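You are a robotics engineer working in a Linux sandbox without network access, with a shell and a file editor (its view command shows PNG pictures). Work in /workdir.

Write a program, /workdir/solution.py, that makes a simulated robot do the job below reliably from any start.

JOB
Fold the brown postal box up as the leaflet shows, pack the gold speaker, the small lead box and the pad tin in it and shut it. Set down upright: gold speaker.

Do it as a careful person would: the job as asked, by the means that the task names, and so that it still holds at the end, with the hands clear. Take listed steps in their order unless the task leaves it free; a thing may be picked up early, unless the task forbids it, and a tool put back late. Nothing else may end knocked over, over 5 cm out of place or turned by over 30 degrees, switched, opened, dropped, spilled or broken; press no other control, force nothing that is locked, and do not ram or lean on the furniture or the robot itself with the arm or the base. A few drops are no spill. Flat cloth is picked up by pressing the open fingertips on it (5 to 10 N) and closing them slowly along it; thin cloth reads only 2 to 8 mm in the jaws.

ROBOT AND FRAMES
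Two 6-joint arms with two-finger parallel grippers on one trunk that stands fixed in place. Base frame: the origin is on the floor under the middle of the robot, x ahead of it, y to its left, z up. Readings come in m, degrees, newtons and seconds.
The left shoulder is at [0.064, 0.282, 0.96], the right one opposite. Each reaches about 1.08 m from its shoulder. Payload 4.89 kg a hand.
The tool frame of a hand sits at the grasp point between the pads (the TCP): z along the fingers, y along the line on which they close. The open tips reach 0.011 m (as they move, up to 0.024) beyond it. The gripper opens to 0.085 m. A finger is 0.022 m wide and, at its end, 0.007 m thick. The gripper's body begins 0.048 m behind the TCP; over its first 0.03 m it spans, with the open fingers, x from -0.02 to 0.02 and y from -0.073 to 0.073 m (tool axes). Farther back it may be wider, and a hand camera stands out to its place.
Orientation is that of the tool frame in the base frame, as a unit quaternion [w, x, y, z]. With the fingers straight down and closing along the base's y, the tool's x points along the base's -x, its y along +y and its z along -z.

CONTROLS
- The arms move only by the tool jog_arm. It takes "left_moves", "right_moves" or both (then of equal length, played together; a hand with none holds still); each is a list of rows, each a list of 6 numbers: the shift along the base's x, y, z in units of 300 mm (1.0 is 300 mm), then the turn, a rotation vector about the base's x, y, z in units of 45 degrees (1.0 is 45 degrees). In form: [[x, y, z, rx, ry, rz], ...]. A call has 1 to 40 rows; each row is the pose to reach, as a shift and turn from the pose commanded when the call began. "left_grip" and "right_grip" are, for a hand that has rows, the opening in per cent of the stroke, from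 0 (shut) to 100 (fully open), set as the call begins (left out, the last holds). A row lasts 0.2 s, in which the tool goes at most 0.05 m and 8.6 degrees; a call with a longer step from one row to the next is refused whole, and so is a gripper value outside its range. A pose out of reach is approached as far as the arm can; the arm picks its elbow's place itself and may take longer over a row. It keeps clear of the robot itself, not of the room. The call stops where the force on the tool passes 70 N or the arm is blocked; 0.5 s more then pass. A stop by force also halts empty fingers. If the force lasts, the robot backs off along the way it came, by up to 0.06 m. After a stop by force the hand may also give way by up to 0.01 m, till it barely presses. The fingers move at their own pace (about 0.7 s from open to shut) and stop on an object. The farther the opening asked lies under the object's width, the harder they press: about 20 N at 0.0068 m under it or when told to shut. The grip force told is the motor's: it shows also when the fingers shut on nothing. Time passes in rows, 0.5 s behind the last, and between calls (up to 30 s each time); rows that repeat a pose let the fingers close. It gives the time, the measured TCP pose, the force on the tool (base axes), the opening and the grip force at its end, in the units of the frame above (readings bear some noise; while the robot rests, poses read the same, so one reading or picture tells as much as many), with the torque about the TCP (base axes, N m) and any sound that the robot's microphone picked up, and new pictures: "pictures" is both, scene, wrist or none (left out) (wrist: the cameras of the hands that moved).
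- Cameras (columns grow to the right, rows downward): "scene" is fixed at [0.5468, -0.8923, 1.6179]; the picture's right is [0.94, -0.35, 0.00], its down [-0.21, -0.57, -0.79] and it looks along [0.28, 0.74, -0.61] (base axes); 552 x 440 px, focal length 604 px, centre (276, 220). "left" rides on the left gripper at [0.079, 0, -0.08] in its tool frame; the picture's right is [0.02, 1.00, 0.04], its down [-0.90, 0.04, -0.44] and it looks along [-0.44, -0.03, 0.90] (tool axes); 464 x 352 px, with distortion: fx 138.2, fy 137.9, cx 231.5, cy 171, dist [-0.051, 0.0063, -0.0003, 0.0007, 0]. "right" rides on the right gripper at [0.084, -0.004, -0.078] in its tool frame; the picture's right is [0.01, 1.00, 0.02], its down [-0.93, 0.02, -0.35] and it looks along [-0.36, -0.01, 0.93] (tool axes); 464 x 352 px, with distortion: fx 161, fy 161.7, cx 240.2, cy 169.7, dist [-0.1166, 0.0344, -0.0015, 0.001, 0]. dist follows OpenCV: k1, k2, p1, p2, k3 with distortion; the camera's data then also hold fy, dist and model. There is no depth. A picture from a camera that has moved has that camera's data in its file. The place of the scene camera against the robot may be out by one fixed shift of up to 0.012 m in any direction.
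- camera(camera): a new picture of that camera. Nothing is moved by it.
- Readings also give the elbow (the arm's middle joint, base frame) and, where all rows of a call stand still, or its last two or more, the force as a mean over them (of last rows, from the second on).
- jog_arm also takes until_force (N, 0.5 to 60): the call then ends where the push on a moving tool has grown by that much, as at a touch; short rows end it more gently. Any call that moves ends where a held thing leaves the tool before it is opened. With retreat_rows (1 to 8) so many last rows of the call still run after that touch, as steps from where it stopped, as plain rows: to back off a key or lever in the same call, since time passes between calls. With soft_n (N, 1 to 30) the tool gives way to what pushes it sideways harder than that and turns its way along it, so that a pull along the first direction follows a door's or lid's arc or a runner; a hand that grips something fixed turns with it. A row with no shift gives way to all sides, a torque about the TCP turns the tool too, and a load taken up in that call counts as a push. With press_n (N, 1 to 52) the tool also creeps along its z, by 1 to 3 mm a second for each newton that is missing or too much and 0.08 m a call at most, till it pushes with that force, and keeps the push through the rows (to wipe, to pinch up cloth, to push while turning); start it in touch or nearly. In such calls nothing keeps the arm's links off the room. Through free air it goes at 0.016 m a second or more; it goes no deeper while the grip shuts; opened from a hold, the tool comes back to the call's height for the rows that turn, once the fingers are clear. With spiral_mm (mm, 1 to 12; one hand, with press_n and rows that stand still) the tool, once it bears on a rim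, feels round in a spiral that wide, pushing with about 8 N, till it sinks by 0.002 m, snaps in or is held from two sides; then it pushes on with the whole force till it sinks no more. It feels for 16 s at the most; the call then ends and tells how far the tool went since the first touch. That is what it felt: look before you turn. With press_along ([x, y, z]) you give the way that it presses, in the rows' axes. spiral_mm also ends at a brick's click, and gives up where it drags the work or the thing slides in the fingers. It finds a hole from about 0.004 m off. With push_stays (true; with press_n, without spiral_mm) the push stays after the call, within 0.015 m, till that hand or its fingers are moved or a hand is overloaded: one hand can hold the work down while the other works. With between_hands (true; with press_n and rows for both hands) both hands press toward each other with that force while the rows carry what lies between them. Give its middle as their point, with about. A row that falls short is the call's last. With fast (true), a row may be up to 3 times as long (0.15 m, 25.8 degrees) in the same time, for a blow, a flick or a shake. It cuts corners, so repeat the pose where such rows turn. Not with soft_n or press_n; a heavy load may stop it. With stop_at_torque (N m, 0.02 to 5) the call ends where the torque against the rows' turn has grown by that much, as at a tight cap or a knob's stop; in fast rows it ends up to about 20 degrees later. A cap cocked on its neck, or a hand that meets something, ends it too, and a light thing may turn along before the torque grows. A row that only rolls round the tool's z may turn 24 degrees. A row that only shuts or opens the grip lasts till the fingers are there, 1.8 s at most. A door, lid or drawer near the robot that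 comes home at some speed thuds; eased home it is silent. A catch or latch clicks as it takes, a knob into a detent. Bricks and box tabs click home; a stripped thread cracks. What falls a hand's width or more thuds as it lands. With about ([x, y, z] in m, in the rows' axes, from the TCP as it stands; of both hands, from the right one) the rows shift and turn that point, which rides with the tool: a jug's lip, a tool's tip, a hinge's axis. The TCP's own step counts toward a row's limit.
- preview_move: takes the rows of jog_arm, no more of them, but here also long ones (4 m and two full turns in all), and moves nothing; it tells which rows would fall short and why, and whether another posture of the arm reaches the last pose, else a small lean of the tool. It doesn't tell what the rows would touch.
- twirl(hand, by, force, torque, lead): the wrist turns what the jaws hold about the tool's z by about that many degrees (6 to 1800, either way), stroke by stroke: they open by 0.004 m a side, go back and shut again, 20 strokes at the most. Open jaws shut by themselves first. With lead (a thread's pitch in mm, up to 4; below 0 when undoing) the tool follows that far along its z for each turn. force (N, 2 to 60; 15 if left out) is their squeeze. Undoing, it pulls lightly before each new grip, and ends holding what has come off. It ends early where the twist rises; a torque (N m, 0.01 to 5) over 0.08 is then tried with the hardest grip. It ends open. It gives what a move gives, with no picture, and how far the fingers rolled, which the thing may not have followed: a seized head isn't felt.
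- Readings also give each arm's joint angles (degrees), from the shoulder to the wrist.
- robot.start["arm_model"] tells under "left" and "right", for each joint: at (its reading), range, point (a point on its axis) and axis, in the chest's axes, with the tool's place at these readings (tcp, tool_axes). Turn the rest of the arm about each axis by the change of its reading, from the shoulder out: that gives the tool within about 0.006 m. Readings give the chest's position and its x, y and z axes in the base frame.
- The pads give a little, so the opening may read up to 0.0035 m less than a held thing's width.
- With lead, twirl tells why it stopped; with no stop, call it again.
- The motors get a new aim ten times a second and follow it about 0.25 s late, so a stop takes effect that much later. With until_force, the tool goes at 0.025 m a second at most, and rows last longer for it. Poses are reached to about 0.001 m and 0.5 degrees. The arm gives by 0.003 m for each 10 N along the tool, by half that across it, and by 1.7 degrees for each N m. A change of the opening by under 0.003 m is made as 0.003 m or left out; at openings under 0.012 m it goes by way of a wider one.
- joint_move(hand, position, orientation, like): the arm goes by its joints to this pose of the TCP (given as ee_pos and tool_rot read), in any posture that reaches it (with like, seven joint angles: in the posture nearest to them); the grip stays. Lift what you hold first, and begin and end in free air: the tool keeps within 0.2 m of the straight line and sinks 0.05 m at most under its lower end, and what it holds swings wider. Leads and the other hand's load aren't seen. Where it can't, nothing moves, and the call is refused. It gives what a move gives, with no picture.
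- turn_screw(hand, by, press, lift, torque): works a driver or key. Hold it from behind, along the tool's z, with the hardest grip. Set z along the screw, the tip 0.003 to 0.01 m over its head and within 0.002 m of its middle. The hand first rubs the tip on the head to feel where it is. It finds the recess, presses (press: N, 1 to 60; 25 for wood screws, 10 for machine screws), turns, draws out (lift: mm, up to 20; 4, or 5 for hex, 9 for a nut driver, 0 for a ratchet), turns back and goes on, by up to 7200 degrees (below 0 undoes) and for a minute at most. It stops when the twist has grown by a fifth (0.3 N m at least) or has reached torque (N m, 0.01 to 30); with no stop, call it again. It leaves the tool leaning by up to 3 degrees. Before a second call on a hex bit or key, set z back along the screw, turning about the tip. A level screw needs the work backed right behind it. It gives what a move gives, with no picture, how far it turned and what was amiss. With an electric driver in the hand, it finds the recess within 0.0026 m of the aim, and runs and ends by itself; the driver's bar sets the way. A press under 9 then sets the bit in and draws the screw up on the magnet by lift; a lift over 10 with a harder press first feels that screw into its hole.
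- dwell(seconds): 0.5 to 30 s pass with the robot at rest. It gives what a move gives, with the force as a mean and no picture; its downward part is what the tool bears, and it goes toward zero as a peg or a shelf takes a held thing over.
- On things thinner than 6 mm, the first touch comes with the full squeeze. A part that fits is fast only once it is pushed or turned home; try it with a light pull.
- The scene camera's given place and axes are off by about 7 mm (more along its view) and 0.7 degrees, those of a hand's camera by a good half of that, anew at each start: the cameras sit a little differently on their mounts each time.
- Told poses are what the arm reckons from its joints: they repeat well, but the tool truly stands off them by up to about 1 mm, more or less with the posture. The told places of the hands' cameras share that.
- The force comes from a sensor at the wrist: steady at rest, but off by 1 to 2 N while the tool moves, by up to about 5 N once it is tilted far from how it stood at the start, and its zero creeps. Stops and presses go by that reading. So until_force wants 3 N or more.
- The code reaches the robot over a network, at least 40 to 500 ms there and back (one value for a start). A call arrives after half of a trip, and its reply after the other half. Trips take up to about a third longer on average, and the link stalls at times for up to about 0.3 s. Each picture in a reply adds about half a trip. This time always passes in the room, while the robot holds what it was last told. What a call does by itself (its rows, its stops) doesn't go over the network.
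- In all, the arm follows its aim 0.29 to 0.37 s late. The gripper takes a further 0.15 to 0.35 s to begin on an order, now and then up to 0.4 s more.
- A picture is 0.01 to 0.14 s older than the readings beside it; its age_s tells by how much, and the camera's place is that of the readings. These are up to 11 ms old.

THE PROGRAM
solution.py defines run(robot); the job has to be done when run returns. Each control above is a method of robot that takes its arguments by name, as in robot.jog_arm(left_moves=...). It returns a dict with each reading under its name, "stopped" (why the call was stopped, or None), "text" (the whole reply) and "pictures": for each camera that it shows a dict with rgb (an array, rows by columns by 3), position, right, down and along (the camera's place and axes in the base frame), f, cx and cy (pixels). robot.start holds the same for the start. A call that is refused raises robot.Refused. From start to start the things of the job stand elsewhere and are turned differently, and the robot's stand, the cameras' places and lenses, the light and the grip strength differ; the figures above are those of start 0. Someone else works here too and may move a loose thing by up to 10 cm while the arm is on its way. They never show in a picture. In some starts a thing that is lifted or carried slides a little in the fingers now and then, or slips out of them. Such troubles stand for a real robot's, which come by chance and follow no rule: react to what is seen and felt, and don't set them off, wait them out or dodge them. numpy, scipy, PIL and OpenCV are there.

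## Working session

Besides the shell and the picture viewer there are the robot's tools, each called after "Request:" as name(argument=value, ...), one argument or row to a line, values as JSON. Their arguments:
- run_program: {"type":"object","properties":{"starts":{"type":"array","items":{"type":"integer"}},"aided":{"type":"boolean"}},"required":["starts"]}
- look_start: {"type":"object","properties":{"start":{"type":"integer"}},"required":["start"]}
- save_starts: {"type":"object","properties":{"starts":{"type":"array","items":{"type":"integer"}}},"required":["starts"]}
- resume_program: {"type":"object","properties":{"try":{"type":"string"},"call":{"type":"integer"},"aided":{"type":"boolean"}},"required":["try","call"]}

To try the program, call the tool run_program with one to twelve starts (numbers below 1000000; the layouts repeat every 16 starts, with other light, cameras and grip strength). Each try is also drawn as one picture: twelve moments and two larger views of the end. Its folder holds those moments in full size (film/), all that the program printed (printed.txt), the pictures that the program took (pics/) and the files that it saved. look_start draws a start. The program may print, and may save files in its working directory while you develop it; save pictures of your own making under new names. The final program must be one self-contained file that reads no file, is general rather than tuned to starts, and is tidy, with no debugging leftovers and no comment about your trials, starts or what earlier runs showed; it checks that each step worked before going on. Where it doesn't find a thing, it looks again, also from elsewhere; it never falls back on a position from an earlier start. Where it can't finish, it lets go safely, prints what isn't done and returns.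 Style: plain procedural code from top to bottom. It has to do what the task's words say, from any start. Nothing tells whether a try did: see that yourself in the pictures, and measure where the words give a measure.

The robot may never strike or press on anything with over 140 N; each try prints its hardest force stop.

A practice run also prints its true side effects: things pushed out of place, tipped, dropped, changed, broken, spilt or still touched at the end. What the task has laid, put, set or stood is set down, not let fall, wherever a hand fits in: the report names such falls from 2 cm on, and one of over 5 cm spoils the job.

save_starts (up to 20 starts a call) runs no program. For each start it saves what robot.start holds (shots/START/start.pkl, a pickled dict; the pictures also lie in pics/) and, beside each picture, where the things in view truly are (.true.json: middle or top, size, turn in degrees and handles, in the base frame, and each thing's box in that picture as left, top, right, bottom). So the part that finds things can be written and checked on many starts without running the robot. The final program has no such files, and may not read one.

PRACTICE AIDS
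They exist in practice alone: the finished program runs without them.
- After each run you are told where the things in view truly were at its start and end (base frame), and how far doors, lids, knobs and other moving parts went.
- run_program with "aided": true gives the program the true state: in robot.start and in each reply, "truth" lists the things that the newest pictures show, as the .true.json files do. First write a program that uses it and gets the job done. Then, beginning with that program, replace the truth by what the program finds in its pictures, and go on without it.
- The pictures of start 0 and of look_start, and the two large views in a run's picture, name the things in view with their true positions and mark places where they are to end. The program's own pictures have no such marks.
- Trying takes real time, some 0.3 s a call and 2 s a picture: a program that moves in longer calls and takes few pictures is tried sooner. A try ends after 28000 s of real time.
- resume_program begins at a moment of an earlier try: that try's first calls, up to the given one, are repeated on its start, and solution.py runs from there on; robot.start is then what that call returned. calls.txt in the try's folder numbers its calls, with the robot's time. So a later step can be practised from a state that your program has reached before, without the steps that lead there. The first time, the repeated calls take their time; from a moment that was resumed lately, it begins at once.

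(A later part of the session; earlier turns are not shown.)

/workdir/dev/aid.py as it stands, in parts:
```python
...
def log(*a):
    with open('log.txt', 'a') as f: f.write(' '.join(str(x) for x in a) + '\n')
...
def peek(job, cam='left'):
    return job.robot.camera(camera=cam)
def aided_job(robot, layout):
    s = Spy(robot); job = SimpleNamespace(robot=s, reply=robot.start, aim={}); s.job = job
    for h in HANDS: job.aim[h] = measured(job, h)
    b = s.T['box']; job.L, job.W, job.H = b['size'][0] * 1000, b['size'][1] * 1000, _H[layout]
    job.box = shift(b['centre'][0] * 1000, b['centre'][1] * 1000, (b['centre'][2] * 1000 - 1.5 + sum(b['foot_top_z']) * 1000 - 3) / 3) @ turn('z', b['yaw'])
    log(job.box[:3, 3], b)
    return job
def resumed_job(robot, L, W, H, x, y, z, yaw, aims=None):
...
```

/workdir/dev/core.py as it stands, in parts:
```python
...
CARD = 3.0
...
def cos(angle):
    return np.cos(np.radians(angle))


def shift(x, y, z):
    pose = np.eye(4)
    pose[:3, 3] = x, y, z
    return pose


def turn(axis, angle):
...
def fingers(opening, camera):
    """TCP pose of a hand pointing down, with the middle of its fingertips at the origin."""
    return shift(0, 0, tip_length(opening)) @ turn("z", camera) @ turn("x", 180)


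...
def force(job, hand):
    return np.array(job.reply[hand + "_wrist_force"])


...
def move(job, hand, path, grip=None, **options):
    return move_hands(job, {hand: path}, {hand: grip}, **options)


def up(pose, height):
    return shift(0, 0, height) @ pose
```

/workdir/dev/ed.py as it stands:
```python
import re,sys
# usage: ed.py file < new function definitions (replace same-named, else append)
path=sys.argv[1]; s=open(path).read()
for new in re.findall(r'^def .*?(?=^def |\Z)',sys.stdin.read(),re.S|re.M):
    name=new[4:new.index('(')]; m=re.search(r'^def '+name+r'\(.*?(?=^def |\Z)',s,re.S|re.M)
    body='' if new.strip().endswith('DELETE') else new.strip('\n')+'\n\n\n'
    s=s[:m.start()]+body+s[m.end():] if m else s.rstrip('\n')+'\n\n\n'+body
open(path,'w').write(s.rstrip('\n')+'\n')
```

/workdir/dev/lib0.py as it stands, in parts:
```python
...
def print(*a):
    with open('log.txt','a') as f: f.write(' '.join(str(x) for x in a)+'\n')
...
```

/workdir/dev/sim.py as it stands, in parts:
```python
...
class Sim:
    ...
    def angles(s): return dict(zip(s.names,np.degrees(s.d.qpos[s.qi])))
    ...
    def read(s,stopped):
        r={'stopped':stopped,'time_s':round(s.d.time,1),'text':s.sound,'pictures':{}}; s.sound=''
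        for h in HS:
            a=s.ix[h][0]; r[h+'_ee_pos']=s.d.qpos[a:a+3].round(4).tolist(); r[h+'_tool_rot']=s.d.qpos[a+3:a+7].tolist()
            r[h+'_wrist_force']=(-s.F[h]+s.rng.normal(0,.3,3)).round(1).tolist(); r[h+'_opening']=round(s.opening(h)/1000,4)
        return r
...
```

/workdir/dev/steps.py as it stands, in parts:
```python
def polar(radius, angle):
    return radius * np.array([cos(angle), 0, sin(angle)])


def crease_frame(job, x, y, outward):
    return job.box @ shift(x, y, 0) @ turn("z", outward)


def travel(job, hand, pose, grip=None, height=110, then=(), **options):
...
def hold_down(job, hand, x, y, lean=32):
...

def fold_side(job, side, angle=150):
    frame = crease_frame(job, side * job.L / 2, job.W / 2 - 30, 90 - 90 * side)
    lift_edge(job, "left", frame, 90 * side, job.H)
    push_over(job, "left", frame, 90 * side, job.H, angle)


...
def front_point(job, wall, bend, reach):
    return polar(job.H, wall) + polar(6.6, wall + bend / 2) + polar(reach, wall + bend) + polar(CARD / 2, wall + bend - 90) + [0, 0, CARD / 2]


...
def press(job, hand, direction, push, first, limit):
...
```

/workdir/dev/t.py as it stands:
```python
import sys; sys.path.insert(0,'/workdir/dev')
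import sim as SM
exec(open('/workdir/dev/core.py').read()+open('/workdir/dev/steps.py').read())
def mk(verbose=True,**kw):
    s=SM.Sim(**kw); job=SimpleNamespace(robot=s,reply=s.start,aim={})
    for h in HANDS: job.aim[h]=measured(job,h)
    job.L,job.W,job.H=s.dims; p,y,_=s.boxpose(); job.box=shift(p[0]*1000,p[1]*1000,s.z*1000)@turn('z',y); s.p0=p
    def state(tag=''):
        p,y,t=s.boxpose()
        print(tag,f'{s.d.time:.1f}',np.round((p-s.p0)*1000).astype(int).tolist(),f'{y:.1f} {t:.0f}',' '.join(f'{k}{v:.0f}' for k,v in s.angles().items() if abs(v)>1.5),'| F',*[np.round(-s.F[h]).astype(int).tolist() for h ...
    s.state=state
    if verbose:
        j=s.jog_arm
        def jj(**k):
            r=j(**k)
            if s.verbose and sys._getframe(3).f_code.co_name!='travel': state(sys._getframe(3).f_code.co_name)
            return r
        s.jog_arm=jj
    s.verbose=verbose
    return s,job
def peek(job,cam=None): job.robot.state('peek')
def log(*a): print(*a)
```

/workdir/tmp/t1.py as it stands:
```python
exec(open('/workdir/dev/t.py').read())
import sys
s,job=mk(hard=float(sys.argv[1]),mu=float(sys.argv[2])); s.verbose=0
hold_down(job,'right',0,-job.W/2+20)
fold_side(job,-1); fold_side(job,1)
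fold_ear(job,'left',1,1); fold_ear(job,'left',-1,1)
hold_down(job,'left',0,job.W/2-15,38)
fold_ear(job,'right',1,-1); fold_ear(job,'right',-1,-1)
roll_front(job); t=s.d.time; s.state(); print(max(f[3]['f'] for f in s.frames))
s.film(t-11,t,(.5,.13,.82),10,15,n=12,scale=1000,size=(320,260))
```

```bash
cd /workdir && cat > dev/l.sh <<'E'
d=$(ls -d /workdir/runs/*|tail -1); [ -n "$R" ] && d=$(ls -d /workdir/runs/$R*)
python3 - $d/log.txt "$@" <<'P'
import sys,re
last={}; lb=None; out=''
for l in open(sys.argv[1]):
    l=l.rstrip()
    if ' travel ' in l and 'stopped' not in l and 'short' not in l and len(l)<70: continue
    if ' None ' in l:
        m=re.search(r'box (\[.*?\] \S+ \S+)',l); s=''
        if m and m[1]!=lb: lb=m[1]; s+=' '+lb.replace(' 0.','').replace('[0.','[')
        for k,v in re.findall(r' ([a-z]+)(-?\d+)(?= |$)',l):
            if abs(int(v)-last.get(k,0))>1: last[k]=int(v); s+=f' {k}{v}'
        out+=' >'+s
    else: out+='\n'+(l if 'h' in sys.argv[2:] else re.sub(r' [lr] \[[-0-9,]*\]','',l))
print(out)
P
ls $d/pics/*.png | xargs -n1 basename | sed 's/.png//;s/_right/r/;s/_left/l/;s/_scene/s/' | tr '\n' ' '
E
bash dev/l.sh
```

```text
3 lift_edge 132.0 R
4 press 133.7 R [0,-4,2] e[1,-2,0]
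5 press 135.1 R [1,-9,0] e[1,-2,0]
-4.367086446340608
6 lift_edge 136.6 R [1,-8,0] e[0,-3,-1] > [471,124,735] 1.0 0 i2 t2 f2 rbe81 nbe81 rfe81 nfe84 rs73 ns74
8 lift_edge 138.5 R [0,-9,0] e[1,-2,-1] > i6 t6
10 lift_edge 140.5 R [0,-9,1] e[0,-2,0] > [471,125,735] 1.0 0 i9 t10 f6
12 lift_edge 142.4 R [1,-8,2] e[0,-2,0] > i12 t13 f9
14 lift_edge 144.4 R [1,-7,1] e[0,-2,-1] > i14 t15 f15
16 lift_edge 146.3 R [0,-6,1] > t18 f21
18 lift_edge 148.3 R > t3 f4
22 lift_edge 153.1 R
23 press 154.7 R [0,-2,2]
24 press 156.2 R [1,-7,2]
-5.452276348099346
25 lift_edge 157.6 R [1,-6,0] > t5 f6
27 lift_edge 159.5 R [0,-4,0] > [47,125,735] 1.0 0 i2 f10
29 lift_edge 161.5 R > t8 f14
31 lift_edge 163.5 R [0,-2,-1] > [471,125,735] 1.0 0 i4 t10 f18
33 lift_edge 165.4 R [0,-2,-1] > i6 t12 f23
35 lift_edge 167.5 R [1,-2,-1] > f29
37 lift_edge 169.4 R [0,-2,-2] > f37
39 lift_edge 171.4 R > f45
41 lift_edge 173.3 R [0,-2,0] > f53
43 lift_edge 175.9 R > t5 f21
45 roll_front 178.0 R o52.5
46 roll_front 185.7 R [-3,0,7] e[1,1,4] > t46 i13 f99 rfe126 nfe126 rs71 ns70
48 roll_front 187.7 R [-7,0,25] e[1,2,11] o48.5 > t48 i20 rfe134 nfe134 rs73 ns73
50 roll_front 190.1 R [-9,2,46] e[0,6,21] o43.2 > [471,124,735] 1.0 0 t46 i27 rfe137 nfe137 rs75
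52 roll_front 192.0 R [-15,16,64] e[0,12,31] o35.2 > t43 i33 rfe139 nfe139 ns75
54 roll_front 193.4 R [0,-7,7] e[2,13,37] o25.5 stops so far: 1, the hardest at 84 N stopped in row 1 (right hand): the force on the tool passed its limit at 84 N (the readings are from after the stop); the commanded pose is now the measured one
55 roll_front 194.7 L [-6,3,37] e[1,2,11] stops so far: 1, the hardest at 84 N > [472,125,735] 1.0 0 t49 i27 rfe135 nfe135
57 roll_front 197.3 R [-1,-2,8] e[3,16,40] o0.0 stops so far: 2, the hardest at 84 N stopped in row 9 (right hand): the force on the tool passed its limit at 84 N (the readings are from after the stop); the commanded pose is now the measured one
58 roll_front 198.6 L [0,0,40] e[2,1,11] stops so far: 2, the hardest at 84 N > [473,125,735] 1.0 0 t67 i10 f96 rs79 ns79
60 run 201.8 R [0,-2,3] o30.7 stops so far: 2, the hardest at 84 N
61 run 203.3 R e[0,-1,-3] stops so far: 2, the hardest at 84 N > i8 rs76 ns76 t39 f56 nfe84 rfe81 >
075r 078r 080r 082r 084r 087r 089r 097r 099r 101r 104r 106r 108r 110r 112r 115r 117r 121r 123r 125r 127r 130r 134r 137r 138l 
```

```bash
cd /workdir && python3 dev/ed.py dev/steps.py <<'E'
def lift_edge(job, hand, frame, camera, width, angle, preload=7, shrink=0):
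    def pose(point):
        return frame @ shift(*point) @ turn("y", 5) @ shift(-42.5, 0, 0) @ fingers(85, camera)
    radius = width - 3
    if preload:
        travel(job, hand, pose([width + 8, 0, 6]), 85)
        move(job, hand, [pose([width + 7, 0, 0])], speed=30, rest=2)
        press(job, hand, -frame[:3, 0], preload, 10, 22)
        radius = width + (job.aim[hand] - pose([width, 0, 0]))[:3, 3] @ frame[:3, 0]
    else:
        move(job, hand, [pose([width + 12, 0, 20]), pose([width + 8, 0, 1]), pose([radius, 0, 1])], speed=60)
    move(job, hand, [pose(polar(radius - shrink * min(1, a / 25), a)) for a in np.linspace(4, angle, 11)], speed=60, rest=2)
    move(job, hand, [pose(polar(width + 14, a)) for a in np.linspace(angle, min(angle, 35), 3)], speed=100)
def roll_front(job, x=0):
    H = job.H
    frame = crease_frame(job, x, -job.W / 2, -90)
    lift_edge(job, "right", frame, -90, 2 * H + 6, 30, shrink=3)
    peek(job, "right")
    lift_edge(job, "right", frame, -90, 2 * H + 6, 70, preload=0, shrink=3)
    peek(job, "right")

    def pose(wall, bend, lean, gap):
        point = front_point(job, wall, bend, H) - polar(24, max(wall + bend, 90 - lean))
        back = np.interp(wall + bend + lean, [150, 190], [6.5, 0])
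        return frame @ shift(*point) @ turn("y", lean) @ shift(gap / 2 + back, 0, 0) @ fingers(gap, -90)
    start = shift(*8 * frame[:3, 0]) @ pose(16, 0, 5, 52)
    move(job, "right", [up(start, 90)], 52, rest=2)
    keys = np.array([(18, 0, 5), (55, 0, 25), (85, 8, 30), (90, 45, 30), (90, 85, 30)])
    keys = np.vstack([np.linspace(a, b, 6)[:-1] for a, b in zip(keys, keys[1:])] + [keys[-1:]])
    move(job, "right", [start] + [pose(*k, 52) for k in keys], speed=70)
    peek(job, "right")
    for bend, lean in (105, 22), (125, 12), (145, 4), (162, 0):
        if np.linalg.norm(force(job, "right")) > 25:
            return False
        gap = (CARD / 2 - front_point(job, 90, bend, H - 24)[0]) / cos(lean)
        move(job, "right", [pose(90, bend, lean, gap)], gap, speed=50)
        peek(job, "right")
    move(job, "right", [pose(90, 180, 0, 10)], 0, speed=30, rest=5)
def fold_ear(job, hand, side, end):
    hinge = job.box @ shift(side * job.L / 2, end * (job.W / 2 - 3.5), 0) @ turn("y", side * 6) @ shift(0, 0, job.H - 23)

    def pose(angle, gap, lead=11):
        return (hinge @ turn("z", end * (90 + side * angle)) @ shift(job.H - 17, 0, 0)
                @ fingers(gap, 90 - 90 * side + end * side * lead * abs(cos(angle))))
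    travel(job, hand, pose(-20, 56, 0), 56)
    move(job, hand, [pose(-15, 8)], 8, speed=20, rest=2)
    move(job, hand, [pose(a, 8) for a in np.linspace(-15, 157, 26)], rest=2)
    move(job, hand, [pose(a, 8, 0) for a in np.linspace(150, 82, 10)], 18)
E
cat > dev/e2.py <<'E'
def run(robot):
    job=aided_job(robot,13)
    hold_down(job,'right',0,-job.W/2+20)
    fold_side(job,-1,162); fold_side(job,1,168); peek(job)
    fold_ear(job,'left',1,1); fold_ear(job,'left',-1,1)
    hold_down(job,'left',0,job.W/2-15,38)
    fold_ear(job,'right',1,-1); fold_ear(job,'right',-1,-1); peek(job,'right')
    roll_front(job); peek(job,'right')
    move(job,'right',[job.aim['right']],30,rest=3)
    move(job,'right',[up(job.aim['right'],100)]); peek(job,'right'); peek(job)
E
cat dev/core.py dev/steps.py dev/aid.py dev/e2.py > solution.py; python3 -c "import solution"
```

```text
(no output)
```

Request:
run_program(
  starts=[13],
  aided=true,
)

```text
start 13: the program crashed; ended at 9 s after 4 calls; force stops 0; side effects: post box is still touched; picture: runs/016_start13/film.png
truly, at the start (base frame, m): brown postal box middle [0.471, 0.124, 0.735], turned 1.0 degrees; gold speaker middle [0.519, -0.324, 0.762], turned 175.0 degrees; brown postal box inside top [0.471, 0.126, 0.737], turned 1.0 degrees; small lead box middle [0.567, -0.264, 0.752], turned 167.0 degrees; pad tin middle [0.578, -0.16, 0.749], turned 141.0 degrees; spray bottle middle [0.705, -0.524, 0.869], turned -171.0 degrees; order tray middle [0.559, -0.258, 0.739], turned 168.0 degrees; brown postal box right side middle [0.607, 0.126, 0.735], turned to -0.0 degrees (shut 90.0, open 0.0); brown postal box right front ear middle [0.608, 0.028, 0.735], turned to -0.0 degrees (shut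 90.0, open 0.0); brown postal box front wall middle [0.473, 0.024, 0.735], turned to -0.0 degrees (shut 90.0, open 0.0); brown postal box right back ear middle [0.605, 0.222, 0.735], turned to 0.0 degrees (shut 90.0, open 0.0); brown postal box back wall middle [0.47, 0.225, 0.735], turned to -0.0 degrees (shut 90.0, open 0.0); brown postal box wall top middle [0.473, -0.01, 0.735], turned to 0.0 degrees (shut 90.0, open 0.0); brown postal box inner wall middle [0.474, -0.043, 0.735], turned to 0.0 degrees (shut 90.0, open 0.0); brown postal box left side middle [0.336, 0.122, 0.735], turned to -0.0 degrees (shut 90.0, open 0.0); brown postal box right lid wing middle [0.591, 0.325, 0.735], turned to 0.0 degrees (shut 90.0, open 0.0)
truly, at the end (base frame, m): brown postal box middle [0.471, 0.124, 0.735], turned 1.0 degrees; gold speaker middle [0.519, -0.324, 0.762], turned 175.0 degrees; brown postal box inside top [0.471, 0.126, 0.737], turned 1.0 degrees; small lead box middle [0.567, -0.264, 0.752], turned 167.0 degrees; pad tin middle [0.578, -0.16, 0.749], turned 141.0 degrees; brown postal box front wall middle [0.473, 0.024, 0.735], turned to 0.0 degrees (shut 90.0, open 0.0); brown postal box wall top middle [0.473, -0.01, 0.735], turned to -0.0 degrees (shut 90.0, open 0.0); brown postal box inner wall middle [0.474, -0.043, 0.735], turned to -0.0 degrees (shut 90.0, open 0.0); brown postal box left front ear middle [0.338, 0.025, 0.735], turned to 0.0 degrees (shut 90.0, open 0.0); brown postal box right front ear middle [0.608, 0.029, 0.735], turned to 0.0 degrees (shut 90.0, open 0.0); brown postal box left side middle [0.336, 0.122, 0.735], turned to 0.0 degrees (shut 90.0, open 0.0); brown postal box right side middle [0.607, 0.126, 0.735], turned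 to 0.0 degrees (shut 90.0, open 0.0); brown postal box back wall middle [0.47, 0.225, 0.735], turned to 0.0 degrees (shut 90.0, open 0.0); brown postal box left back ear middle [0.335, 0.218, 0.735], turned to 0.0 degrees (shut 90.0, open 0.0); brown postal box right back ear middle [0.605, 0.222, 0.735], turned to 0.0 degrees (shut 90.0, open 0.0); brown postal box lid middle [0.469, 0.32, 0.735], turned to -0.0 degrees (shut 90.0, open 0.0)
truly, parts that move: brown postal box right side turns from 90 (shut) to 0 (open) degrees: -0 at the start, -0 to -0 on the way, 0 at the end; brown postal box right front ear turns from 90 (shut) to 0 (open) degrees: -0 at the start, -0 to -0 on the way, 0 at the end; brown postal box front wall turns from 90 (shut) to 0 (open) degrees: -0 at the start, -0 to -0 on the way, 0 at the end; brown postal box right back ear turns from 90 (shut) to 0 (open) degrees: 0 at the start, 0 to 0 on the way, 0 at the end; brown postal box back wall turns from 90 (shut) to 0 (open) degrees: -0 at the start, -0 to -0 on the way, 0 at the end; brown postal box wall top turns from 90 (shut) to 0 (open) degrees: 0 at the start, 0 to 0 on the way, -0 at the end; brown postal box inner wall turns from 90 (shut) to 0 (open) degrees: 0 at the start, 0 to 0 on the way, -0 at the end; brown postal box left side turns from 90 (shut) to 0 (open) degrees: -0 at the start, -0 to -0 on the way, 0 at the end
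Traceback (most recent call last):
  File "solution.py", line 287, in run
    fold_side(job,-1,162); fold_side(job,1,168); peek(job)
    ~~~~~~~~~^^^^^^^^^^^^
  File "solution.py", line 168, in fold_side
    lift_edge(job, "left", frame, 90 * side, job.H)
    ~~~~~~~~~^^^^^^^^^^^^^^^^^^^^^^^^^^^^^^^^^^^^^^
TypeError: lift_edge() missing 1 required positional argument: 'angle'
```

```bash
cd /workdir && bash dev/l.sh | tail -n +9
```

```text
(no output)
```

```bash
cd /workdir && sed -i 's/frame, 90 \* side, job.H)$/frame, 90 * side, job.H, 55)/' dev/steps.py && cat dev/core.py dev/steps.py dev/aid.py dev/e2.py > solution.py; python3 tmp/t1.py .15 1 | tail -1 | cut -c1-100
```

```text
95.19924764900468
```

Request:
run_program(
  starts=[13],
  aided=true,
)

```text
start 13: the program ran to its end; ended at 175 s after 73 calls; force stops 0; side effects: post box is still touched; picture: runs/017_start13/film.png
truly, at the start (base frame, m): brown postal box middle [0.471, 0.124, 0.735], turned 1.0 degrees; gold speaker middle [0.519, -0.324, 0.762], turned 175.0 degrees; brown postal box inside top [0.471, 0.126, 0.737], turned 1.0 degrees; small lead box middle [0.567, -0.264, 0.752], turned 167.0 degrees; pad tin middle [0.578, -0.16, 0.749], turned 141.0 degrees; spray bottle middle [0.705, -0.524, 0.869], turned -171.0 degrees; order tray middle [0.559, -0.258, 0.739], turned 168.0 degrees; brown postal box right side middle [0.607, 0.126, 0.735], turned to -0.0 degrees (shut 90.0, open 0.0); brown postal box right front ear middle [0.608, 0.028, 0.735], turned to -0.0 degrees (shut 90.0, open 0.0); brown postal box front wall middle [0.473, 0.024, 0.735], turned to -0.0 degrees (shut 90.0, open 0.0); brown postal box right back ear middle [0.605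, 0.222, 0.735], turned to 0.0 degrees (shut 90.0, open 0.0); brown postal box back wall middle [0.47, 0.225, 0.735], turned to -0.0 degrees (shut 90.0, open 0.0); brown postal box wall top middle [0.473, -0.01, 0.735], turned to 0.0 degrees (shut 90.0, open 0.0); brown postal box inner wall middle [0.474, -0.043, 0.735], turned to 0.0 degrees (shut 90.0, open 0.0); brown postal box left side middle [0.336, 0.122, 0.735], turned to -0.0 degrees (shut 90.0, open 0.0); brown postal box right lid wing middle [0.591, 0.325, 0.735], turned to 0.0 degrees (shut 90.0, open 0.0)
truly, at the end (base frame, m): brown postal box middle [0.471, 0.125, 0.735], turned 1.0 degrees; gold speaker middle [0.519, -0.324, 0.762], turned 175.0 degrees; brown postal box inside top [0.471, 0.126, 0.737], turned 1.0 degrees; small lead box middle [0.567, -0.264, 0.752], turned 167.0 degrees; pad tin middle [0.578, -0.16, 0.749], turned 141.0 degrees; brown postal box back wall middle [0.47, 0.225, 0.735], turned to 0.1 degrees (shut 90.0, open 0.0); brown postal box left back ear middle [0.387, 0.194, 0.772], turned to 81.4 degrees (shut 90.0, open 0.0); brown postal box right back ear middle [0.553, 0.196, 0.771], turned to 81.8 degrees (shut 90.0, open 0.0); brown postal box inner wall middle [0.472, 0.022, 0.82], turned to 24.6 degrees (shut 90.0, open 0.0); brown postal box wall top middle [0.472, 0.018, 0.787], turned to 23.1 degrees (shut 90.0, open 0.0); brown postal box left side middle [0.359, 0.123, 0.765], turned to 76.2 degrees (shut 90.0, open 0.0); brown postal box right side middle [0.583, 0.126, 0.765], turned to 77.5 degrees (shut 90.0, open 0.0); brown postal box lid middle [0.469, 0.32, 0.735], turned to -0.2 degrees (shut 90.0, open 0.0); brown postal box front wall middle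 [0.472, 0.036, 0.76], turned to 53.2 degrees (shut 90.0, open 0.0); brown postal box left front ear middle [0.39, 0.052, 0.772], turned to 81.0 degrees (shut 90.0, open 0.0); brown postal box right front ear middle [0.553, 0.055, 0.772], turned to 81.6 degrees (shut 90.0, open 0.0)
truly, parts that move: brown postal box right side turns from 90 (shut) to 0 (open) degrees: -0 at the start, -0 to 159.6 on the way, 77.5 at the end; brown postal box right front ear turns from 90 (shut) to 0 (open) degrees: -0 at the start, -72.8 to 154.6 on the way, 81.6 at the end; brown postal box front wall turns from 90 (shut) to 0 (open) degrees: -0 at the start, -0 to 96.3 on the way, 53.2 at the end; brown postal box right back ear turns from 90 (shut) to 0 (open) degrees: 0 at the start, -72.5 to 154 on the way, 81.8 at the end; brown postal box back wall turns from 90 (shut) to 0 (open) degrees: -0 at the start, -0 to 0.1 on the way, 0.1 at the end; brown postal box wall top turns from 90 (shut) to 0 (open) degrees: 0 at the start, -0.7 to 50.4 on the way, 23.1 at the end; brown postal box inner wall turns from 90 (shut) to 0 (open) degrees: 0 at the start, -0.4 to 51.8 on the way, 24.6 at the end; brown postal box left side turns from 90 (shut) to 0 (open) degrees: -0 at the start, -0 to 154.7 on the way, 76.2 at the end
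```

```bash
cd /workdir && bash dev/l.sh | tail -n +9
```

```text
9 press 18.4 L [-9,0,1] e[-3,0,0]
10 lift_edge 21.9 L [-8,1,5] e[-3,0,2]
11 lift_edge 23.3 L
12 push_over 25.4 L o0.0
13 push_over 30.8 L [-3,1,11] e[0,0,4]
14 push_over 32.9 L
17 lift_edge 39.7 L [-1,0,2]
18 press 41.3 L [8,1,0] e[3,0,0]
19 lift_edge 44.8 L [5,2,2] e[3,0,1]
20 lift_edge 46.2 L
21 push_over 48.2 L o0.0
22 push_over 53.7 L [2,0,14] e[2,0,6]
23 push_over 55.9 L > [471,124,735] 1.0 0 rs82 rbe-34 ns80 nfe-26 rfe-34 nbe-26
27 fold_ear 61.2 L o8.0
28 fold_ear 67.6 L [-6,0,0]
29 fold_ear 71.0 L o18.0
32 fold_ear 78.3 L o7.5
33 fold_ear 84.8 L
34 fold_ear 88.0 L o18.0
37 press 94.1 L [-9,0,32] e[0,0,10]
38 hold_down 95.1 L [0,-2,30] e[3,0,10]
41 fold_ear 103.5 R o7.3
42 fold_ear 109.9 R [-2,-1,0]
43 fold_ear 113.3 R o17.5
46 fold_ear 121.3 R o8.5
47 fold_ear 127.8 R [2,-1,1]
48 fold_ear 131.0 R o17.5 > [472,124,735] 1.0 0 nfe81 nbe82 rbe82 ns76 rs76 rfe82
52 lift_edge 136.5 R
53 press 138.1 R [0,-5,-1]
54 press 139.6 R [1,-7,-1] e[0,-2,0]
55 lift_edge 143.0 R [0,-7,1]
56 lift_edge 144.7 R > [471,124,735] 1.0 0
58 lift_edge 147.5 R [2,-5,0]
59 lift_edge 152.9 R [0,-3,4]
60 lift_edge 155.2 R > f25
62 roll_front 157.3 R o52.5
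63 roll_front 165.0 R [-3,-5,7] e[0,0,4] > t50 i14 f96 rfe120 nfe119
65 roll_front 166.9 R [-7,-6,26] e[0,0,13] o48.0 > t42 i32 rfe122 > nfe121
68 run 170.2 R [-7,-8,29] e[1,0,14] o34.8
69 run 172.0 R [-1,-1,-2] e[0,0,-9] stopped in row 3 (right hand): the held thing left the tool; the commanded pose is now the measured one
70 run 173.3 L [1,0,31] e[3,1,10]
71 run 174.3 R [-1,-1,-2] > [471,125,735] 1.0 0 i25 t23 rs78 f53 nfe81 rfe82 >
000l 000r 000s 032l 067r 077r 082r 086r 088r 089r 095r 096l 
```

```bash
cd /workdir && python3 dev/ed.py dev/steps.py <<'E'
def roll_front(job, x=0):
    H = job.H
    lift_edge(job, "right", crease_frame(job, x, -job.W / 2 - H - 3.3, -90), -90, H + 2.5, 85, shrink=2)
    peek(job, "right")
    frame = crease_frame(job, x, -job.W / 2, -90)

    def pose(wall, bend, lean, gap):
        point = front_point(job, wall, bend, H) - polar(22, max(wall + bend, 90 - lean))
        back = np.interp(wall + bend + lean, [150, 190], [6.5, 0])
        return frame @ shift(*point) @ turn("y", lean) @ shift(gap / 2 + back, 0, 0) @ fingers(gap, -90)
    start = shift(*8 * frame[:3, 0]) @ pose(0, 27, 3, 50)
    move(job, "right", [up(job.aim["right"], 25), up(start, 55)], rest=1)
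    move(job, "right", [up(start, 55)], 50)
    keys = np.array([(0, 30, 3), (4, 68, 12), (25, 84, 26), (50, 92, 42), (64, 97, 42), (76, 100, 35), (85, 101, 27)])
    keys = np.vstack([np.linspace(a, b, 5)[:-1] for a, b in zip(keys, keys[1:])] + [keys[-1:]])
    for k in range(0, 25, 9):
        move(job, "right", [start][k:] + [pose(*k, 50) for k in keys[k:k + 9]], speed=70)
        peek(job, "right")
    for wall, bend, lean in (88, 112, 20), (90, 128, 12), (90, 145, 4), (90, 162, 0):
        if np.linalg.norm(force(job, "right")) > 35:
            return False
        gap = (CARD / 2 + 35 * cos(wall) - front_point(job, wall, bend, H - 22)[0]) / cos(lean)
        move(job, "right", [pose(wall, bend, lean, gap)], gap, speed=50)
        peek(job, "right")
    move(job, "right", [pose(90, 180, 0, 10)], 0, speed=30, rest=5)
E
sed -i 's/angle=150/angle=162/' dev/steps.py
cat > dev/e3.py <<'E'
def run(robot):
    job=resumed_job(robot,209,139,61,471.5,124,734,1.0); H=61; x=0
    roll_front(job); peek(job,'right')
    move(job,'right',[job.aim['right']],30,rest=3)
    move(job,'right',[up(job.aim['right'],100)]); peek(job,'right'); peek(job)
E
cat dev/core.py dev/steps.py dev/aid.py dev/e3.py > solution.py; python3 tmp/t1.py .05 1 | sed 's/[nr]be8. //g'| cut -c1-110
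```

```text
peek 108.0 [0, 0, 0] 0.0 0 t2 i36 ns87 nfe86 rs87 rfe86 | F [0, 1, 28] [0, 0, 0] b~nbe b~rbe f~nfe f~rfe nbe~f
peek 112.5 [0, 0, 0] 0.0 0 f29 t14 i64 ns87 nfe86 rs87 rfe86 | F [0, 1, 28] [0, -4, 1] 
peek 114.6 [0, 0, 0] 0.0 0 f75 t18 i70 ns87 nfe88 rs87 rfe88 | F [0, 1, 28] [0, -1, 5] f~nfe f~rfe
peek 116.3 [0, 0, 0] 0.0 0 f91 t29 i66 ns87 nfe93 rs87 rfe93 | F [0, 1, 28] [0, -4, 5] f~nfe f~rfe t~nfe t~rfe
peek 116.8 [0, 0, 0] 0.0 0 f91 t41 i68 ns87 nfe91 rs87 rfe91 | F [0, 1, 28] [0, -1, 5] f~nfe f~rfe t~nfe t~rfe
peek 117.3 [0, 0, 0] 0.0 0 f90 t57 i69 ns88 nfe90 rs88 rfe90 | F [0, 1, 28] [0, 0, 5] f~nfe f~rfe t~nfe t~rfe
peek 117.8 [0, 0, 0] 0.0 0 f89 t67 i75 ns88 nfe89 rs88 rfe89 | F [0, 1, 28] [0, -1, 7] f~nfe f~rfe t~nfe t~rfe
peek 118.3 [0, 0, 0] 0.0 0 f90 t72 i87 ns88 nfe90 rs88 rfe89 | F [0, 1, 28] [0, 0, 8] f~nfe f~rfe t~nfe t~rfe
 120.0 [0, 0, 0] 0.0 0 f90 t90 i90 ns89 nfe90 rs89 rfe90 | F [0, 1, 28] [0, 0, 15] f~nfe f~rfe i~nfe i~rfe t~n
90.87205541542578
```

Request:
resume_program(
  try="017_start13",
  call=48,
  aided=true,
)

```text
start 13: the program ran to its end; ended at 167 s after 26 calls; force stops 0; side effects: post box is still touched; picture: runs/018_start13/film.png
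truly, at the start (base frame, m): brown postal box middle [0.471, 0.124, 0.735], turned 1.0 degrees; gold speaker middle [0.519, -0.324, 0.762], turned 175.0 degrees; brown postal box inside top [0.471, 0.126, 0.737], turned 1.0 degrees; small lead box middle [0.567, -0.264, 0.752], turned 167.0 degrees; pad tin middle [0.578, -0.16, 0.749], turned 141.0 degrees; spray bottle middle [0.705, -0.524, 0.869], turned -171.0 degrees; order tray middle [0.559, -0.258, 0.739], turned 168.0 degrees; brown postal box right side middle [0.607, 0.126, 0.735], turned to -0.0 degrees (shut 90.0, open 0.0); brown postal box right front ear middle [0.608, 0.028, 0.735], turned to -0.0 degrees (shut 90.0, open 0.0); brown postal box front wall middle [0.473, 0.024, 0.735], turned to -0.0 degrees (shut 90.0, open 0.0); brown postal box right back ear middle [0.605, 0.222, 0.735], turned to 0.0 degrees (shut 90.0, open 0.0); brown postal box back wall middle [0.47, 0.225, 0.735], turned to -0.0 degrees (shut 90.0, open 0.0); brown postal box wall top middle [0.473, -0.01, 0.735], turned to 0.0 degrees (shut 90.0, open 0.0); brown postal box inner wall middle [0.474, -0.043, 0.735], turned to 0.0 degrees (shut 90.0, open 0.0); brown postal box left side middle [0.336, 0.122, 0.735], turned to -0.0 degrees (shut 90.0, open 0.0); brown postal box right lid wing middle [0.591, 0.325, 0.735], turned to 0.0 degrees (shut 90.0, open 0.0)
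truly, at the end (base frame, m): brown postal box middle [0.471, 0.125, 0.735], turned 0.0 degrees; gold speaker middle [0.519, -0.324, 0.762], turned 175.0 degrees; brown postal box inside top [0.471, 0.127, 0.737], turned 0.0 degrees; small lead box middle [0.567, -0.264, 0.752], turned 167.0 degrees; pad tin middle [0.578, -0.16, 0.749], turned 141.0 degrees; brown postal box back wall middle [0.471, 0.226, 0.735], turned to 0.0 degrees (shut 90.0, open 0.0); brown postal box left back ear middle [0.39, 0.195, 0.77], turned to 81.4 degrees (shut 90.0, open 0.0); brown postal box right back ear middle [0.551, 0.196, 0.77], turned to 81.8 degrees (shut 90.0, open 0.0); brown postal box inner wall middle [0.472, 0.023, 0.818], turned to 45.6 degrees (shut 90.0, open 0.0); brown postal box wall top middle [0.472, 0.016, 0.786], turned to 7.3 degrees (shut 90.0, open 0.0); brown postal box left side middle [0.361, 0.124, 0.765], turned to 80.0 degrees (shut 90.0, open 0.0); brown postal box right side middle [0.581, 0.126, 0.766], turned to 81.4 degrees (shut 90.0, open 0.0); brown postal box lid middle [0.47, 0.321, 0.735], turned to -0.0 degrees (shut 90.0, open 0.0); brown postal box front wall middle [0.472, 0.037, 0.759], turned to 52.1 degrees (shut 90.0, open 0.0); brown postal box left front ear middle [0.393, 0.053, 0.771], turned to 81.1 degrees (shut 90.0, open 0.0); brown postal box right front ear middle [0.55, 0.055, 0.77], turned to 81.6 degrees (shut 90.0, open 0.0)
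truly, parts that move: brown postal box right side turns from 90 (shut) to 0 (open) degrees: -0 at the start, -0 to 159.6 on the way, 81.4 at the end; brown postal box right front ear turns from 90 (shut) to 0 (open) degrees: -0 at the start, -72.8 to 154.6 on the way, 81.6 at the end; brown postal box front wall turns from 90 (shut) to 0 (open) degrees: -0 at the start, -0 to 94 on the way, 52.1 at the end; brown postal box right back ear turns from 90 (shut) to 0 (open) degrees: 0 at the start, -72.5 to 154 on the way, 81.8 at the end; brown postal box back wall turns from 90 (shut) to 0 (open) degrees: -0 at the start, -0 to -0 on the way, 0 at the end; brown postal box wall top turns from 90 (shut) to 0 (open) degrees: 0 at the start, 0 to 19.2 on the way, 7.3 at the end; brown postal box inner wall turns from 90 (shut) to 0 (open) degrees: 0 at the start, 0 to 80.5 on the way, 45.6 at the end; brown postal box left side turns from 90 (shut) to 0 (open) degrees: -0 at the start, -0 to 154.7 on the way, 80 at the end
```

```bash
cd /workdir && bash dev/l.sh
```

```text
3 lift_edge 136.1 R
4 press 137.8 R [1,-6,2] e[0,-2,0]
5 lift_edge 141.2 R [1,-4,5]
6 lift_edge 143.0 R > [471,125,735] 1.0 0 i32 t5 nbe82 rbe82 nfe81 rfe82 ns76 rs76
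8 roll_front 145.0 R
9 roll_front 146.7 R o50.5
10 roll_front 150.1 R [0,-4,-2] > i58 t16 f30
12 roll_front 153.1 R [-2,-4,1] e[0,0,2] > t19 i75 f67 nfe83
14 roll_front 155.6 R [1,-4,5] e[0,0,3] > t17 i71 f94 rfe114 nfe114 ns79 rs79
16 roll_front 157.6 R [-2,1,21] e[0,3,11] o49.3 >
18 roll_front 159.6 R [-9,4,41] e[0,5,19] o46.7 > t13 i79 >
21 run 162.5 R [-9,-4,42] e[0,3,20] o42.8
22 run 163.8 R [1,-2,2] e[0,0,-54] stopped in row 3 (right hand): the held thing left the tool; the commanded pose is now the measured one
23 run 165.1 L [-8,2,39] e[0,1,11]
24 run 166.3 R [0,-2,-1] > [471,125,735]0 0 i46 t7 rs81 f52 nfe81 rfe82 >
076r 080r 083r 085r 087r 089r 090r 096r 097l 
```

```bash
cd /workdir && cat >> dev/t.py <<'E'
import mujoco
def preset(s,**an):
    for n,a in an.items():
        k=s.names.index(n); s.d.qpos[s.qi[k]]=s.m.qpos_spring[s.qi[k]]=np.radians(a); s.qm[k]=a/s.sett+13
    mujoco.mj_forward(s.m,s.d)
def rnd(seed,**kw):
    g=np.random.default_rng(seed); U=g.uniform
    p=dict(L=U(185,211),W=U(119,141),H=U(58,65),hard=U(0,.15),mu=U(.7,1.4),muc=U(.35,.7),mub=U(.3,.8),sett=U(.55,.62),kk=U(1.1,1.6)); p.update(kw)
    s,job=mk(verbose=False,**p); s.k0*=U(.93,1.07,len(s.k0)); s.par=p; s.g=g
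    s.m.dof_frictionloss[s.m.jnt_dofadr[s.ji]]=s.k0*np.radians(1.5)
    job.box=job.box@shift(U(-2,2),U(-1.5,1.5),0)@turn('z',U(-.7,.7)); job.H+=U(-.7,.7)
    return s,job
def pmap(f,xs):
    import multiprocessing as mp
    with mp.get_context('fork').Pool(2) as p: return p.map(f,xs,1)
E
cat > tmp/t3.py <<'E'
exec(open('/workdir/dev/t.py').read())
def peek(job,cam=None):
    a=job.robot.angles(); job.out.append(f"{a['f']:.0f},{a['t']:.0f},{a['i']:.0f} e{max(a['nfe'],a['rfe']):.0f} s{min(a['ns'],a['rs']):.0f} F{np.linalg.norm(job.robot.F['right']):.0f}")
def trial(seed):
    s,job=rnd(seed); U=s.g.uniform; sd=U(*SD); job.out=[]
    preset(s,ns=sd,rs=sd+U(-2,2),nfe=81,rfe=82,nbe=81,rbe=81)
    hold_down(job,'left',0,job.W/2-15,38)
    roll_front(job); peek(job)
    return s.locked,f"{seed} {s.locked:d} sd{sd:.0f} mu{s.par['mu']:.1f},{s.par['muc']:.2f} "+'|'.join(job.out[2:])
SD=(74,84)
if __name__=='__main__':
    for ok,t in pmap(trial,range(10)): print(t)
E
time python3 tmp/t3.py
```

```text
0 1 sd84 mu1.3,0.67 73,12,78 e87 s82 F6|90,13,81 e91 s82 F6|92,19,87 e99 s82 F8|91,16,101 e96 s82 F20|91,22,116 e91 s83 F13|90,25,125 e89 s84 F19|89,90,91 e90 s88 F10
1 0 sd77 mu0.9,0.50 77,16,70 e86 s75 F6|94,16,70 e111 s77 F12|95,17,71 e112 s78 F29|95,17,74 e112 s78 F52|95,17,74 e112 s78 F52
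2 0 sd81 mu1.1,0.60 74,13,77 e86 s79 F5|91,15,79 e102 s80 F8|91,17,81 e103 s80 F24|91,14,94 e101 s80 F40|91,14,94 e101 s80 F40
3 1 sd82 mu0.8,0.50 76,20,68 e87 s79 F5|91,25,68 e95 s80 F7|91,22,82 e94 s80 F15|91,21,98 e92 s81 F19|89,21,113 e89 s81 F24|90,25,125 e89 s82 F28|88,91,91 e90 s84 F18
4 1 sd84 mu1.1,0.48 73,14,76 e87 s82 F6|91,17,78 e92 s82 F6|91,26,80 e95 s82 F12|91,27,96 e92 s83 F14|89,28,109 e89 s83 F20|89,29,123 e89 s83 F22|90,90,90 e90 s89 F10
5 1 sd83 mu0.7,0.48 76,13,76 e87 s82 F5|91,20,76 e96 s82 F5|91,31,78 e94 s82 F5|91,29,95 e93 s82 F9|89,30,108 e90 s83 F16|89,32,120 e89 s83 F21|90,90,90 e90 s89 F15
6 0 sd83 mu1.4,0.57 75,71,10 e86 s80 F6|93,69,12 e114 s84 F11|93,64,26 e114 s85 F25|93,51,47 e113 s85 F45|93,51,47 e113 s85 F45
7 1 sd83 mu0.9,0.66 73,18,72 e87 s81 F6|90,23,72 e92 s81 F6|91,31,76 e95 s82 F10|91,28,95 e93 s82 F16|89,30,107 e89 s82 F21|89,33,121 e89 s83 F23|88,92,92 e113 s82 F14
8 0 sd78 mu1.3,0.49 71,22,71 e85 s78 F4|89,22,71 e107 s79 F9|92,22,73 e111 s79 F25|91,20,81 e110 s80 F46|91,20,81 e110 s80 F46
9 0 sd80 mu1.2,0.67 75,16,74 e86 s78 F5|92,17,74 e103 s79 F7|93,19,77 e104 s80 F24|92,15,89 e102 s81 F41|92,15,89 e102 s81 F41
real	0m12.048s
user	0m22.278s
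sys	0m0.234s
```

```bash
cd /workdir && python3 dev/ed.py dev/steps.py <<'E'
def roll_front(job, x=0, K=None):
    H = job.H
    lift_edge(job, "right", crease_frame(job, x, -job.W / 2 - H - 3.3, -90), -90, H + 2.5, 85, shrink=2)
    frame = crease_frame(job, x, -job.W / 2, -90)

    def pose(wall, bend, lean, reach, gap):
        point = front_point(job, wall, bend, H) - polar(H - reach, max(wall + bend, 90 - lean))
        back = np.interp(wall + bend + lean, [150, 190], [6.5, 0])
        return frame @ shift(*point) @ turn("y", lean) @ shift(gap / 2 + back, 0, 0) @ fingers(gap, -90)
    start = shift(*8 * frame[:3, 0]) @ pose(0, 27, 3, 40, 54)
    move(job, "right", [up(job.aim["right"], 25), up(start, 55)], rest=1)
    move(job, "right", [up(start, 55)], 54)
    keys = np.array([(0, 30, 3), (4, 68, 12), (25, 84, 26), (50, 90, 42), (70, 92, 40)])
    keys = np.vstack([np.linspace(a, b, 5)[:-1] for a, b in zip(keys, keys[1:])] + [keys[-1:]])
    move(job, "right", [start] + [pose(*k, 42, 54) for k in keys], speed=70)
    for wall, bend, lean, reach in K or ((80, 86, 40, 38), (86, 84, 38, 34), (87, 100, 28, 32), (88, 120, 16, 30), (89, 140, 6, 29), (90, 160, 0, 29)):
        if np.linalg.norm(force(job, "right")) > 40:
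            return False
        gap = (CARD / 2 + 42 * cos(wall) - front_point(job, wall, bend, reach)[0]) / cos(lean)
        move(job, "right", [pose(wall, bend, lean, reach, gap)], gap, speed=50)
        peek(job, "right")
    move(job, "right", [pose(90, 180, 0, 29, 10)], 0, speed=30, rest=5)
E
sed -i 's/job.out\[2:\]/job.out/' tmp/t3.py; python3 tmp/t3.py
```

```text
0 0 sd84 mu1.3,0.67 82,10,72 e88 s82 F4|85,10,74 e89 s82 F6|89,12,83 e89 s82 F6|90,13,101 e91 s82 F7|90,14,116 e90 s82 F13|90,16,125 e89 s83 F22|90,35,129 e89 s84 F18
1 0 sd77 mu0.9,0.50 86,13,66 e90 s75 F5|88,13,68 e93 s75 F5|90,11,77 e97 s76 F16|90,8,89 e95 s77 F30|91,22,108 e92 s82 F15|90,24,119 e89 s83 F23|89,40,126 e89 s84 F18
2 0 sd81 mu1.1,0.60 83,11,71 e88 s79 F4|85,12,73 e89 s79 F5|89,12,83 e90 s79 F8|89,9,100 e89 s80 F18|90,10,113 e89 s81 F24|90,13,122 e89 s81 F30|90,35,135 e89 s83 F13
3 0 sd82 mu0.8,0.50 85,15,64 e89 s79 F4|88,16,65 e89 s79 F5|90,23,71 e93 s80 F7|91,20,89 e92 s80 F15|89,19,105 e89 s81 F21|89,19,116 e89 s81 F30|89,33,128 e89 s83 F20
4 0 sd84 mu1.1,0.48 83,12,69 e88 s82 F6|85,12,71 e89 s82 F7|88,17,79 e89 s82 F7|89,22,93 e90 s82 F9|89,21,108 e89 s82 F16|89,21,118 e89 s83 F26|89,34,128 e89 s84 F21
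5 1 sd83 mu0.7,0.48 85,11,70 e89 s82 F4|87,12,72 e89 s82 F4|90,19,78 e91 s82 F5|91,31,85 e93 s83 F7|89,31,101 e90 s83 F13|89,31,115 e89 s83 F22|90,90,90 e90 s89 F11
6 1 sd83 mu1.4,0.57 84,65,9 e94 s81 F4|86,66,10 e98 s82 F5|89,69,18 e103 s84 F11|87,66,46 e90 s86 F12|90,83,50 e93 s88 F9|89,86,64 e91 s89 F16|90,90,90 e90 s89 F20
7 1 sd83 mu0.9,0.66 82,14,68 e88 s81 F5|85,15,69 e89 s81 F5|87,25,73 e89 s81 F6|88,29,88 e89 s83 F8|89,29,101 e89 s83 F17|89,29,116 e89 s83 F24|89,89,91 e90 s87 F7
8 1 sd78 mu1.3,0.49 81,17,68 e87 s77 F4|83,17,69 e88 s77 F5|87,15,78 e92 s78 F13|87,10,94 e90 s79 F27|89,12,114 e89 s81 F24|90,18,124 e89 s82 F25|89,90,91 e89 s89 F4
9 0 sd80 mu1.2,0.67 84,12,69 e88 s78 F4|87,12,70 e89 s78 F5|90,15,78 e92 s79 F8|90,13,96 e90 s79 F14|90,12,111 e89 s80 F20|90,14,119 e89 s80 F30|90,27,128 e89 s82 F23
```

```bash
cd /workdir && python3 dev/ed.py dev/steps.py <<'E'
def roll_front(job, x=0, K=None):
    H = job.H
    frame = crease_frame(job, x, -job.W / 2, -90)
    lift_edge(job, "right", frame, -90, 2 * H + 6, 30, shrink=4)
    lift_edge(job, "right", frame, -90, 2 * H + 6, 70, preload=0, shrink=4)

    def pose(wall, bend, lean, reach, gap):
        point = front_point(job, wall, bend, H) - polar(H - reach, max(wall + bend, 90 - lean))
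        back = np.interp(wall + bend + lean, [150, 190], [6.5, 0])
        return frame @ shift(*point) @ turn("y", lean) @ shift(gap / 2 + back, 0, 0) @ fingers(gap, -90)
    start = shift(*8 * frame[:3, 0]) @ pose(12, 0, 3, 40, 58)
    move(job, "right", [up(start, 90)], 58, rest=2)
    keys = np.array([(14, 0, 3), (55, 0, 25), (84, 10, 30), (86, 45, 35), (82, 70, 38)])
    keys = np.vstack([np.linspace(a, b, 5)[:-1] for a, b in zip(keys, keys[1:])] + [keys[-1:]])
    move(job, "right", [start] + [pose(*k, 42, 58) for k in keys], speed=70)
    peek(job, "right")
    for wall, bend, lean, reach in K or ((84, 84, 36, 36), (86, 100, 28, 32), (88, 120, 16, 30), (89, 140, 6, 29), (90, 160, 0, 29)):
        if np.linalg.norm(force(job, "right")) > 40:
            return False
        gap = (CARD / 2 + 42 * cos(wall) - front_point(job, wall, bend, reach)[0]) / cos(lean)
        move(job, "right", [pose(wall, bend, lean, reach, gap)], gap, speed=50)
        peek(job, "right")
    move(job, "right", [pose(90, 180, 0, 29, 10)], 0, speed=30, rest=5)
E
python3 tmp/t3.py
```

```text
0 0 sd84 mu1.3,0.67 89,12,42 e89 s82 F6|85,17,63 e89 s82 F5|87,18,77 e89 s82 F6|90,19,96 e91 s82 F7|90,20,112 e90 s83 F12|90,20,123 e89 s83 F21|90,36,129 e89 s84 F18
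1 1 sd77 mu0.9,0.50 91,31,19 e98 s76 F6|87,43,33 e96 s78 F6|89,33,55 e99 s78 F13|90,24,75 e99 s79 F28|91,47,86 e93 s85 F10|90,45,104 e91 s85 F19|90,90,90 e90 s89 F15
2 0 sd81 mu1.1,0.60 90,29,23 e93 s79 F6|85,41,37 e89 s79 F6|87,31,62 e91 s80 F10|88,21,87 e90 s81 F20|89,20,106 e89 s82 F21|89,23,116 e89 s82 F27|90,42,134 e90 s84 F12
3 1 sd82 mu0.8,0.50 91,36,12 e97 s80 F6|90,54,14 e98 s82 F6|88,69,20 e98 s85 F7|91,78,29 e97 s88 F10|90,97,30 e92 s90 F9|90,100,49 e90 s90 F14|90,90,90 e90 s89 F20
4 1 sd84 mu1.1,0.48 90,33,16 e93 s82 F8|85,54,22 e89 s82 F7|86,66,25 e91 s85 F8|89,82,26 e92 s88 F9|90,98,29 e90 s90 F11|89,99,48 e90 s90 F18|90,90,90 e90 s89 F23
5 1 sd83 mu0.7,0.48 91,29,22 e93 s82 F5|88,47,27 e91 s83 F5|88,63,30 e92 s84 F5|91,77,34 e95 s88 F7|89,96,35 e90 s90 F7|90,100,53 e90 s90 F11|90,90,90 e90 s89 F17
6 1 sd83 mu1.4,0.57 88,43,11 e92 s81 F6|84,62,12 e90 s82 F12|87,66,24 e95 s84 F9|87,64,47 e90 s85 F12|90,77,56 e93 s88 F10|90,80,72 e91 s88 F16|90,90,90 e90 s89 F20
7 1 sd83 mu0.9,0.66 90,35,12 e93 s82 F7|86,57,15 e90 s83 F7|85,60,33 e89 s84 F7|88,59,56 e91 s85 F8|88,57,76 e90 s85 F13|88,56,96 e89 s86 F18|89,90,90 e90 s89 F16
8 1 sd78 mu1.3,0.49 85,46,14 e90 s78 F4|81,56,23 e90 s79 F10|85,55,40 e96 s83 F7|88,58,58 e91 s85 F7|88,66,71 e90 s86 F8|88,71,86 e89 s87 F10|89,90,90 e89 s89 F13
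9 0 sd80 mu1.2,0.67 88,29,28 e90 s79 F5|85,39,38 e89 s79 F9|89,29,62 e94 s79 F9|90,23,85 e93 s80 F15|89,21,104 e89 s81 F20|89,22,113 e89 s82 F29|89,34,126 e89 s83 F21
```

```bash
cd /workdir && cat dev/core.py dev/steps.py dev/aid.py dev/e3.py > solution.py
```

```text
(no output)
```

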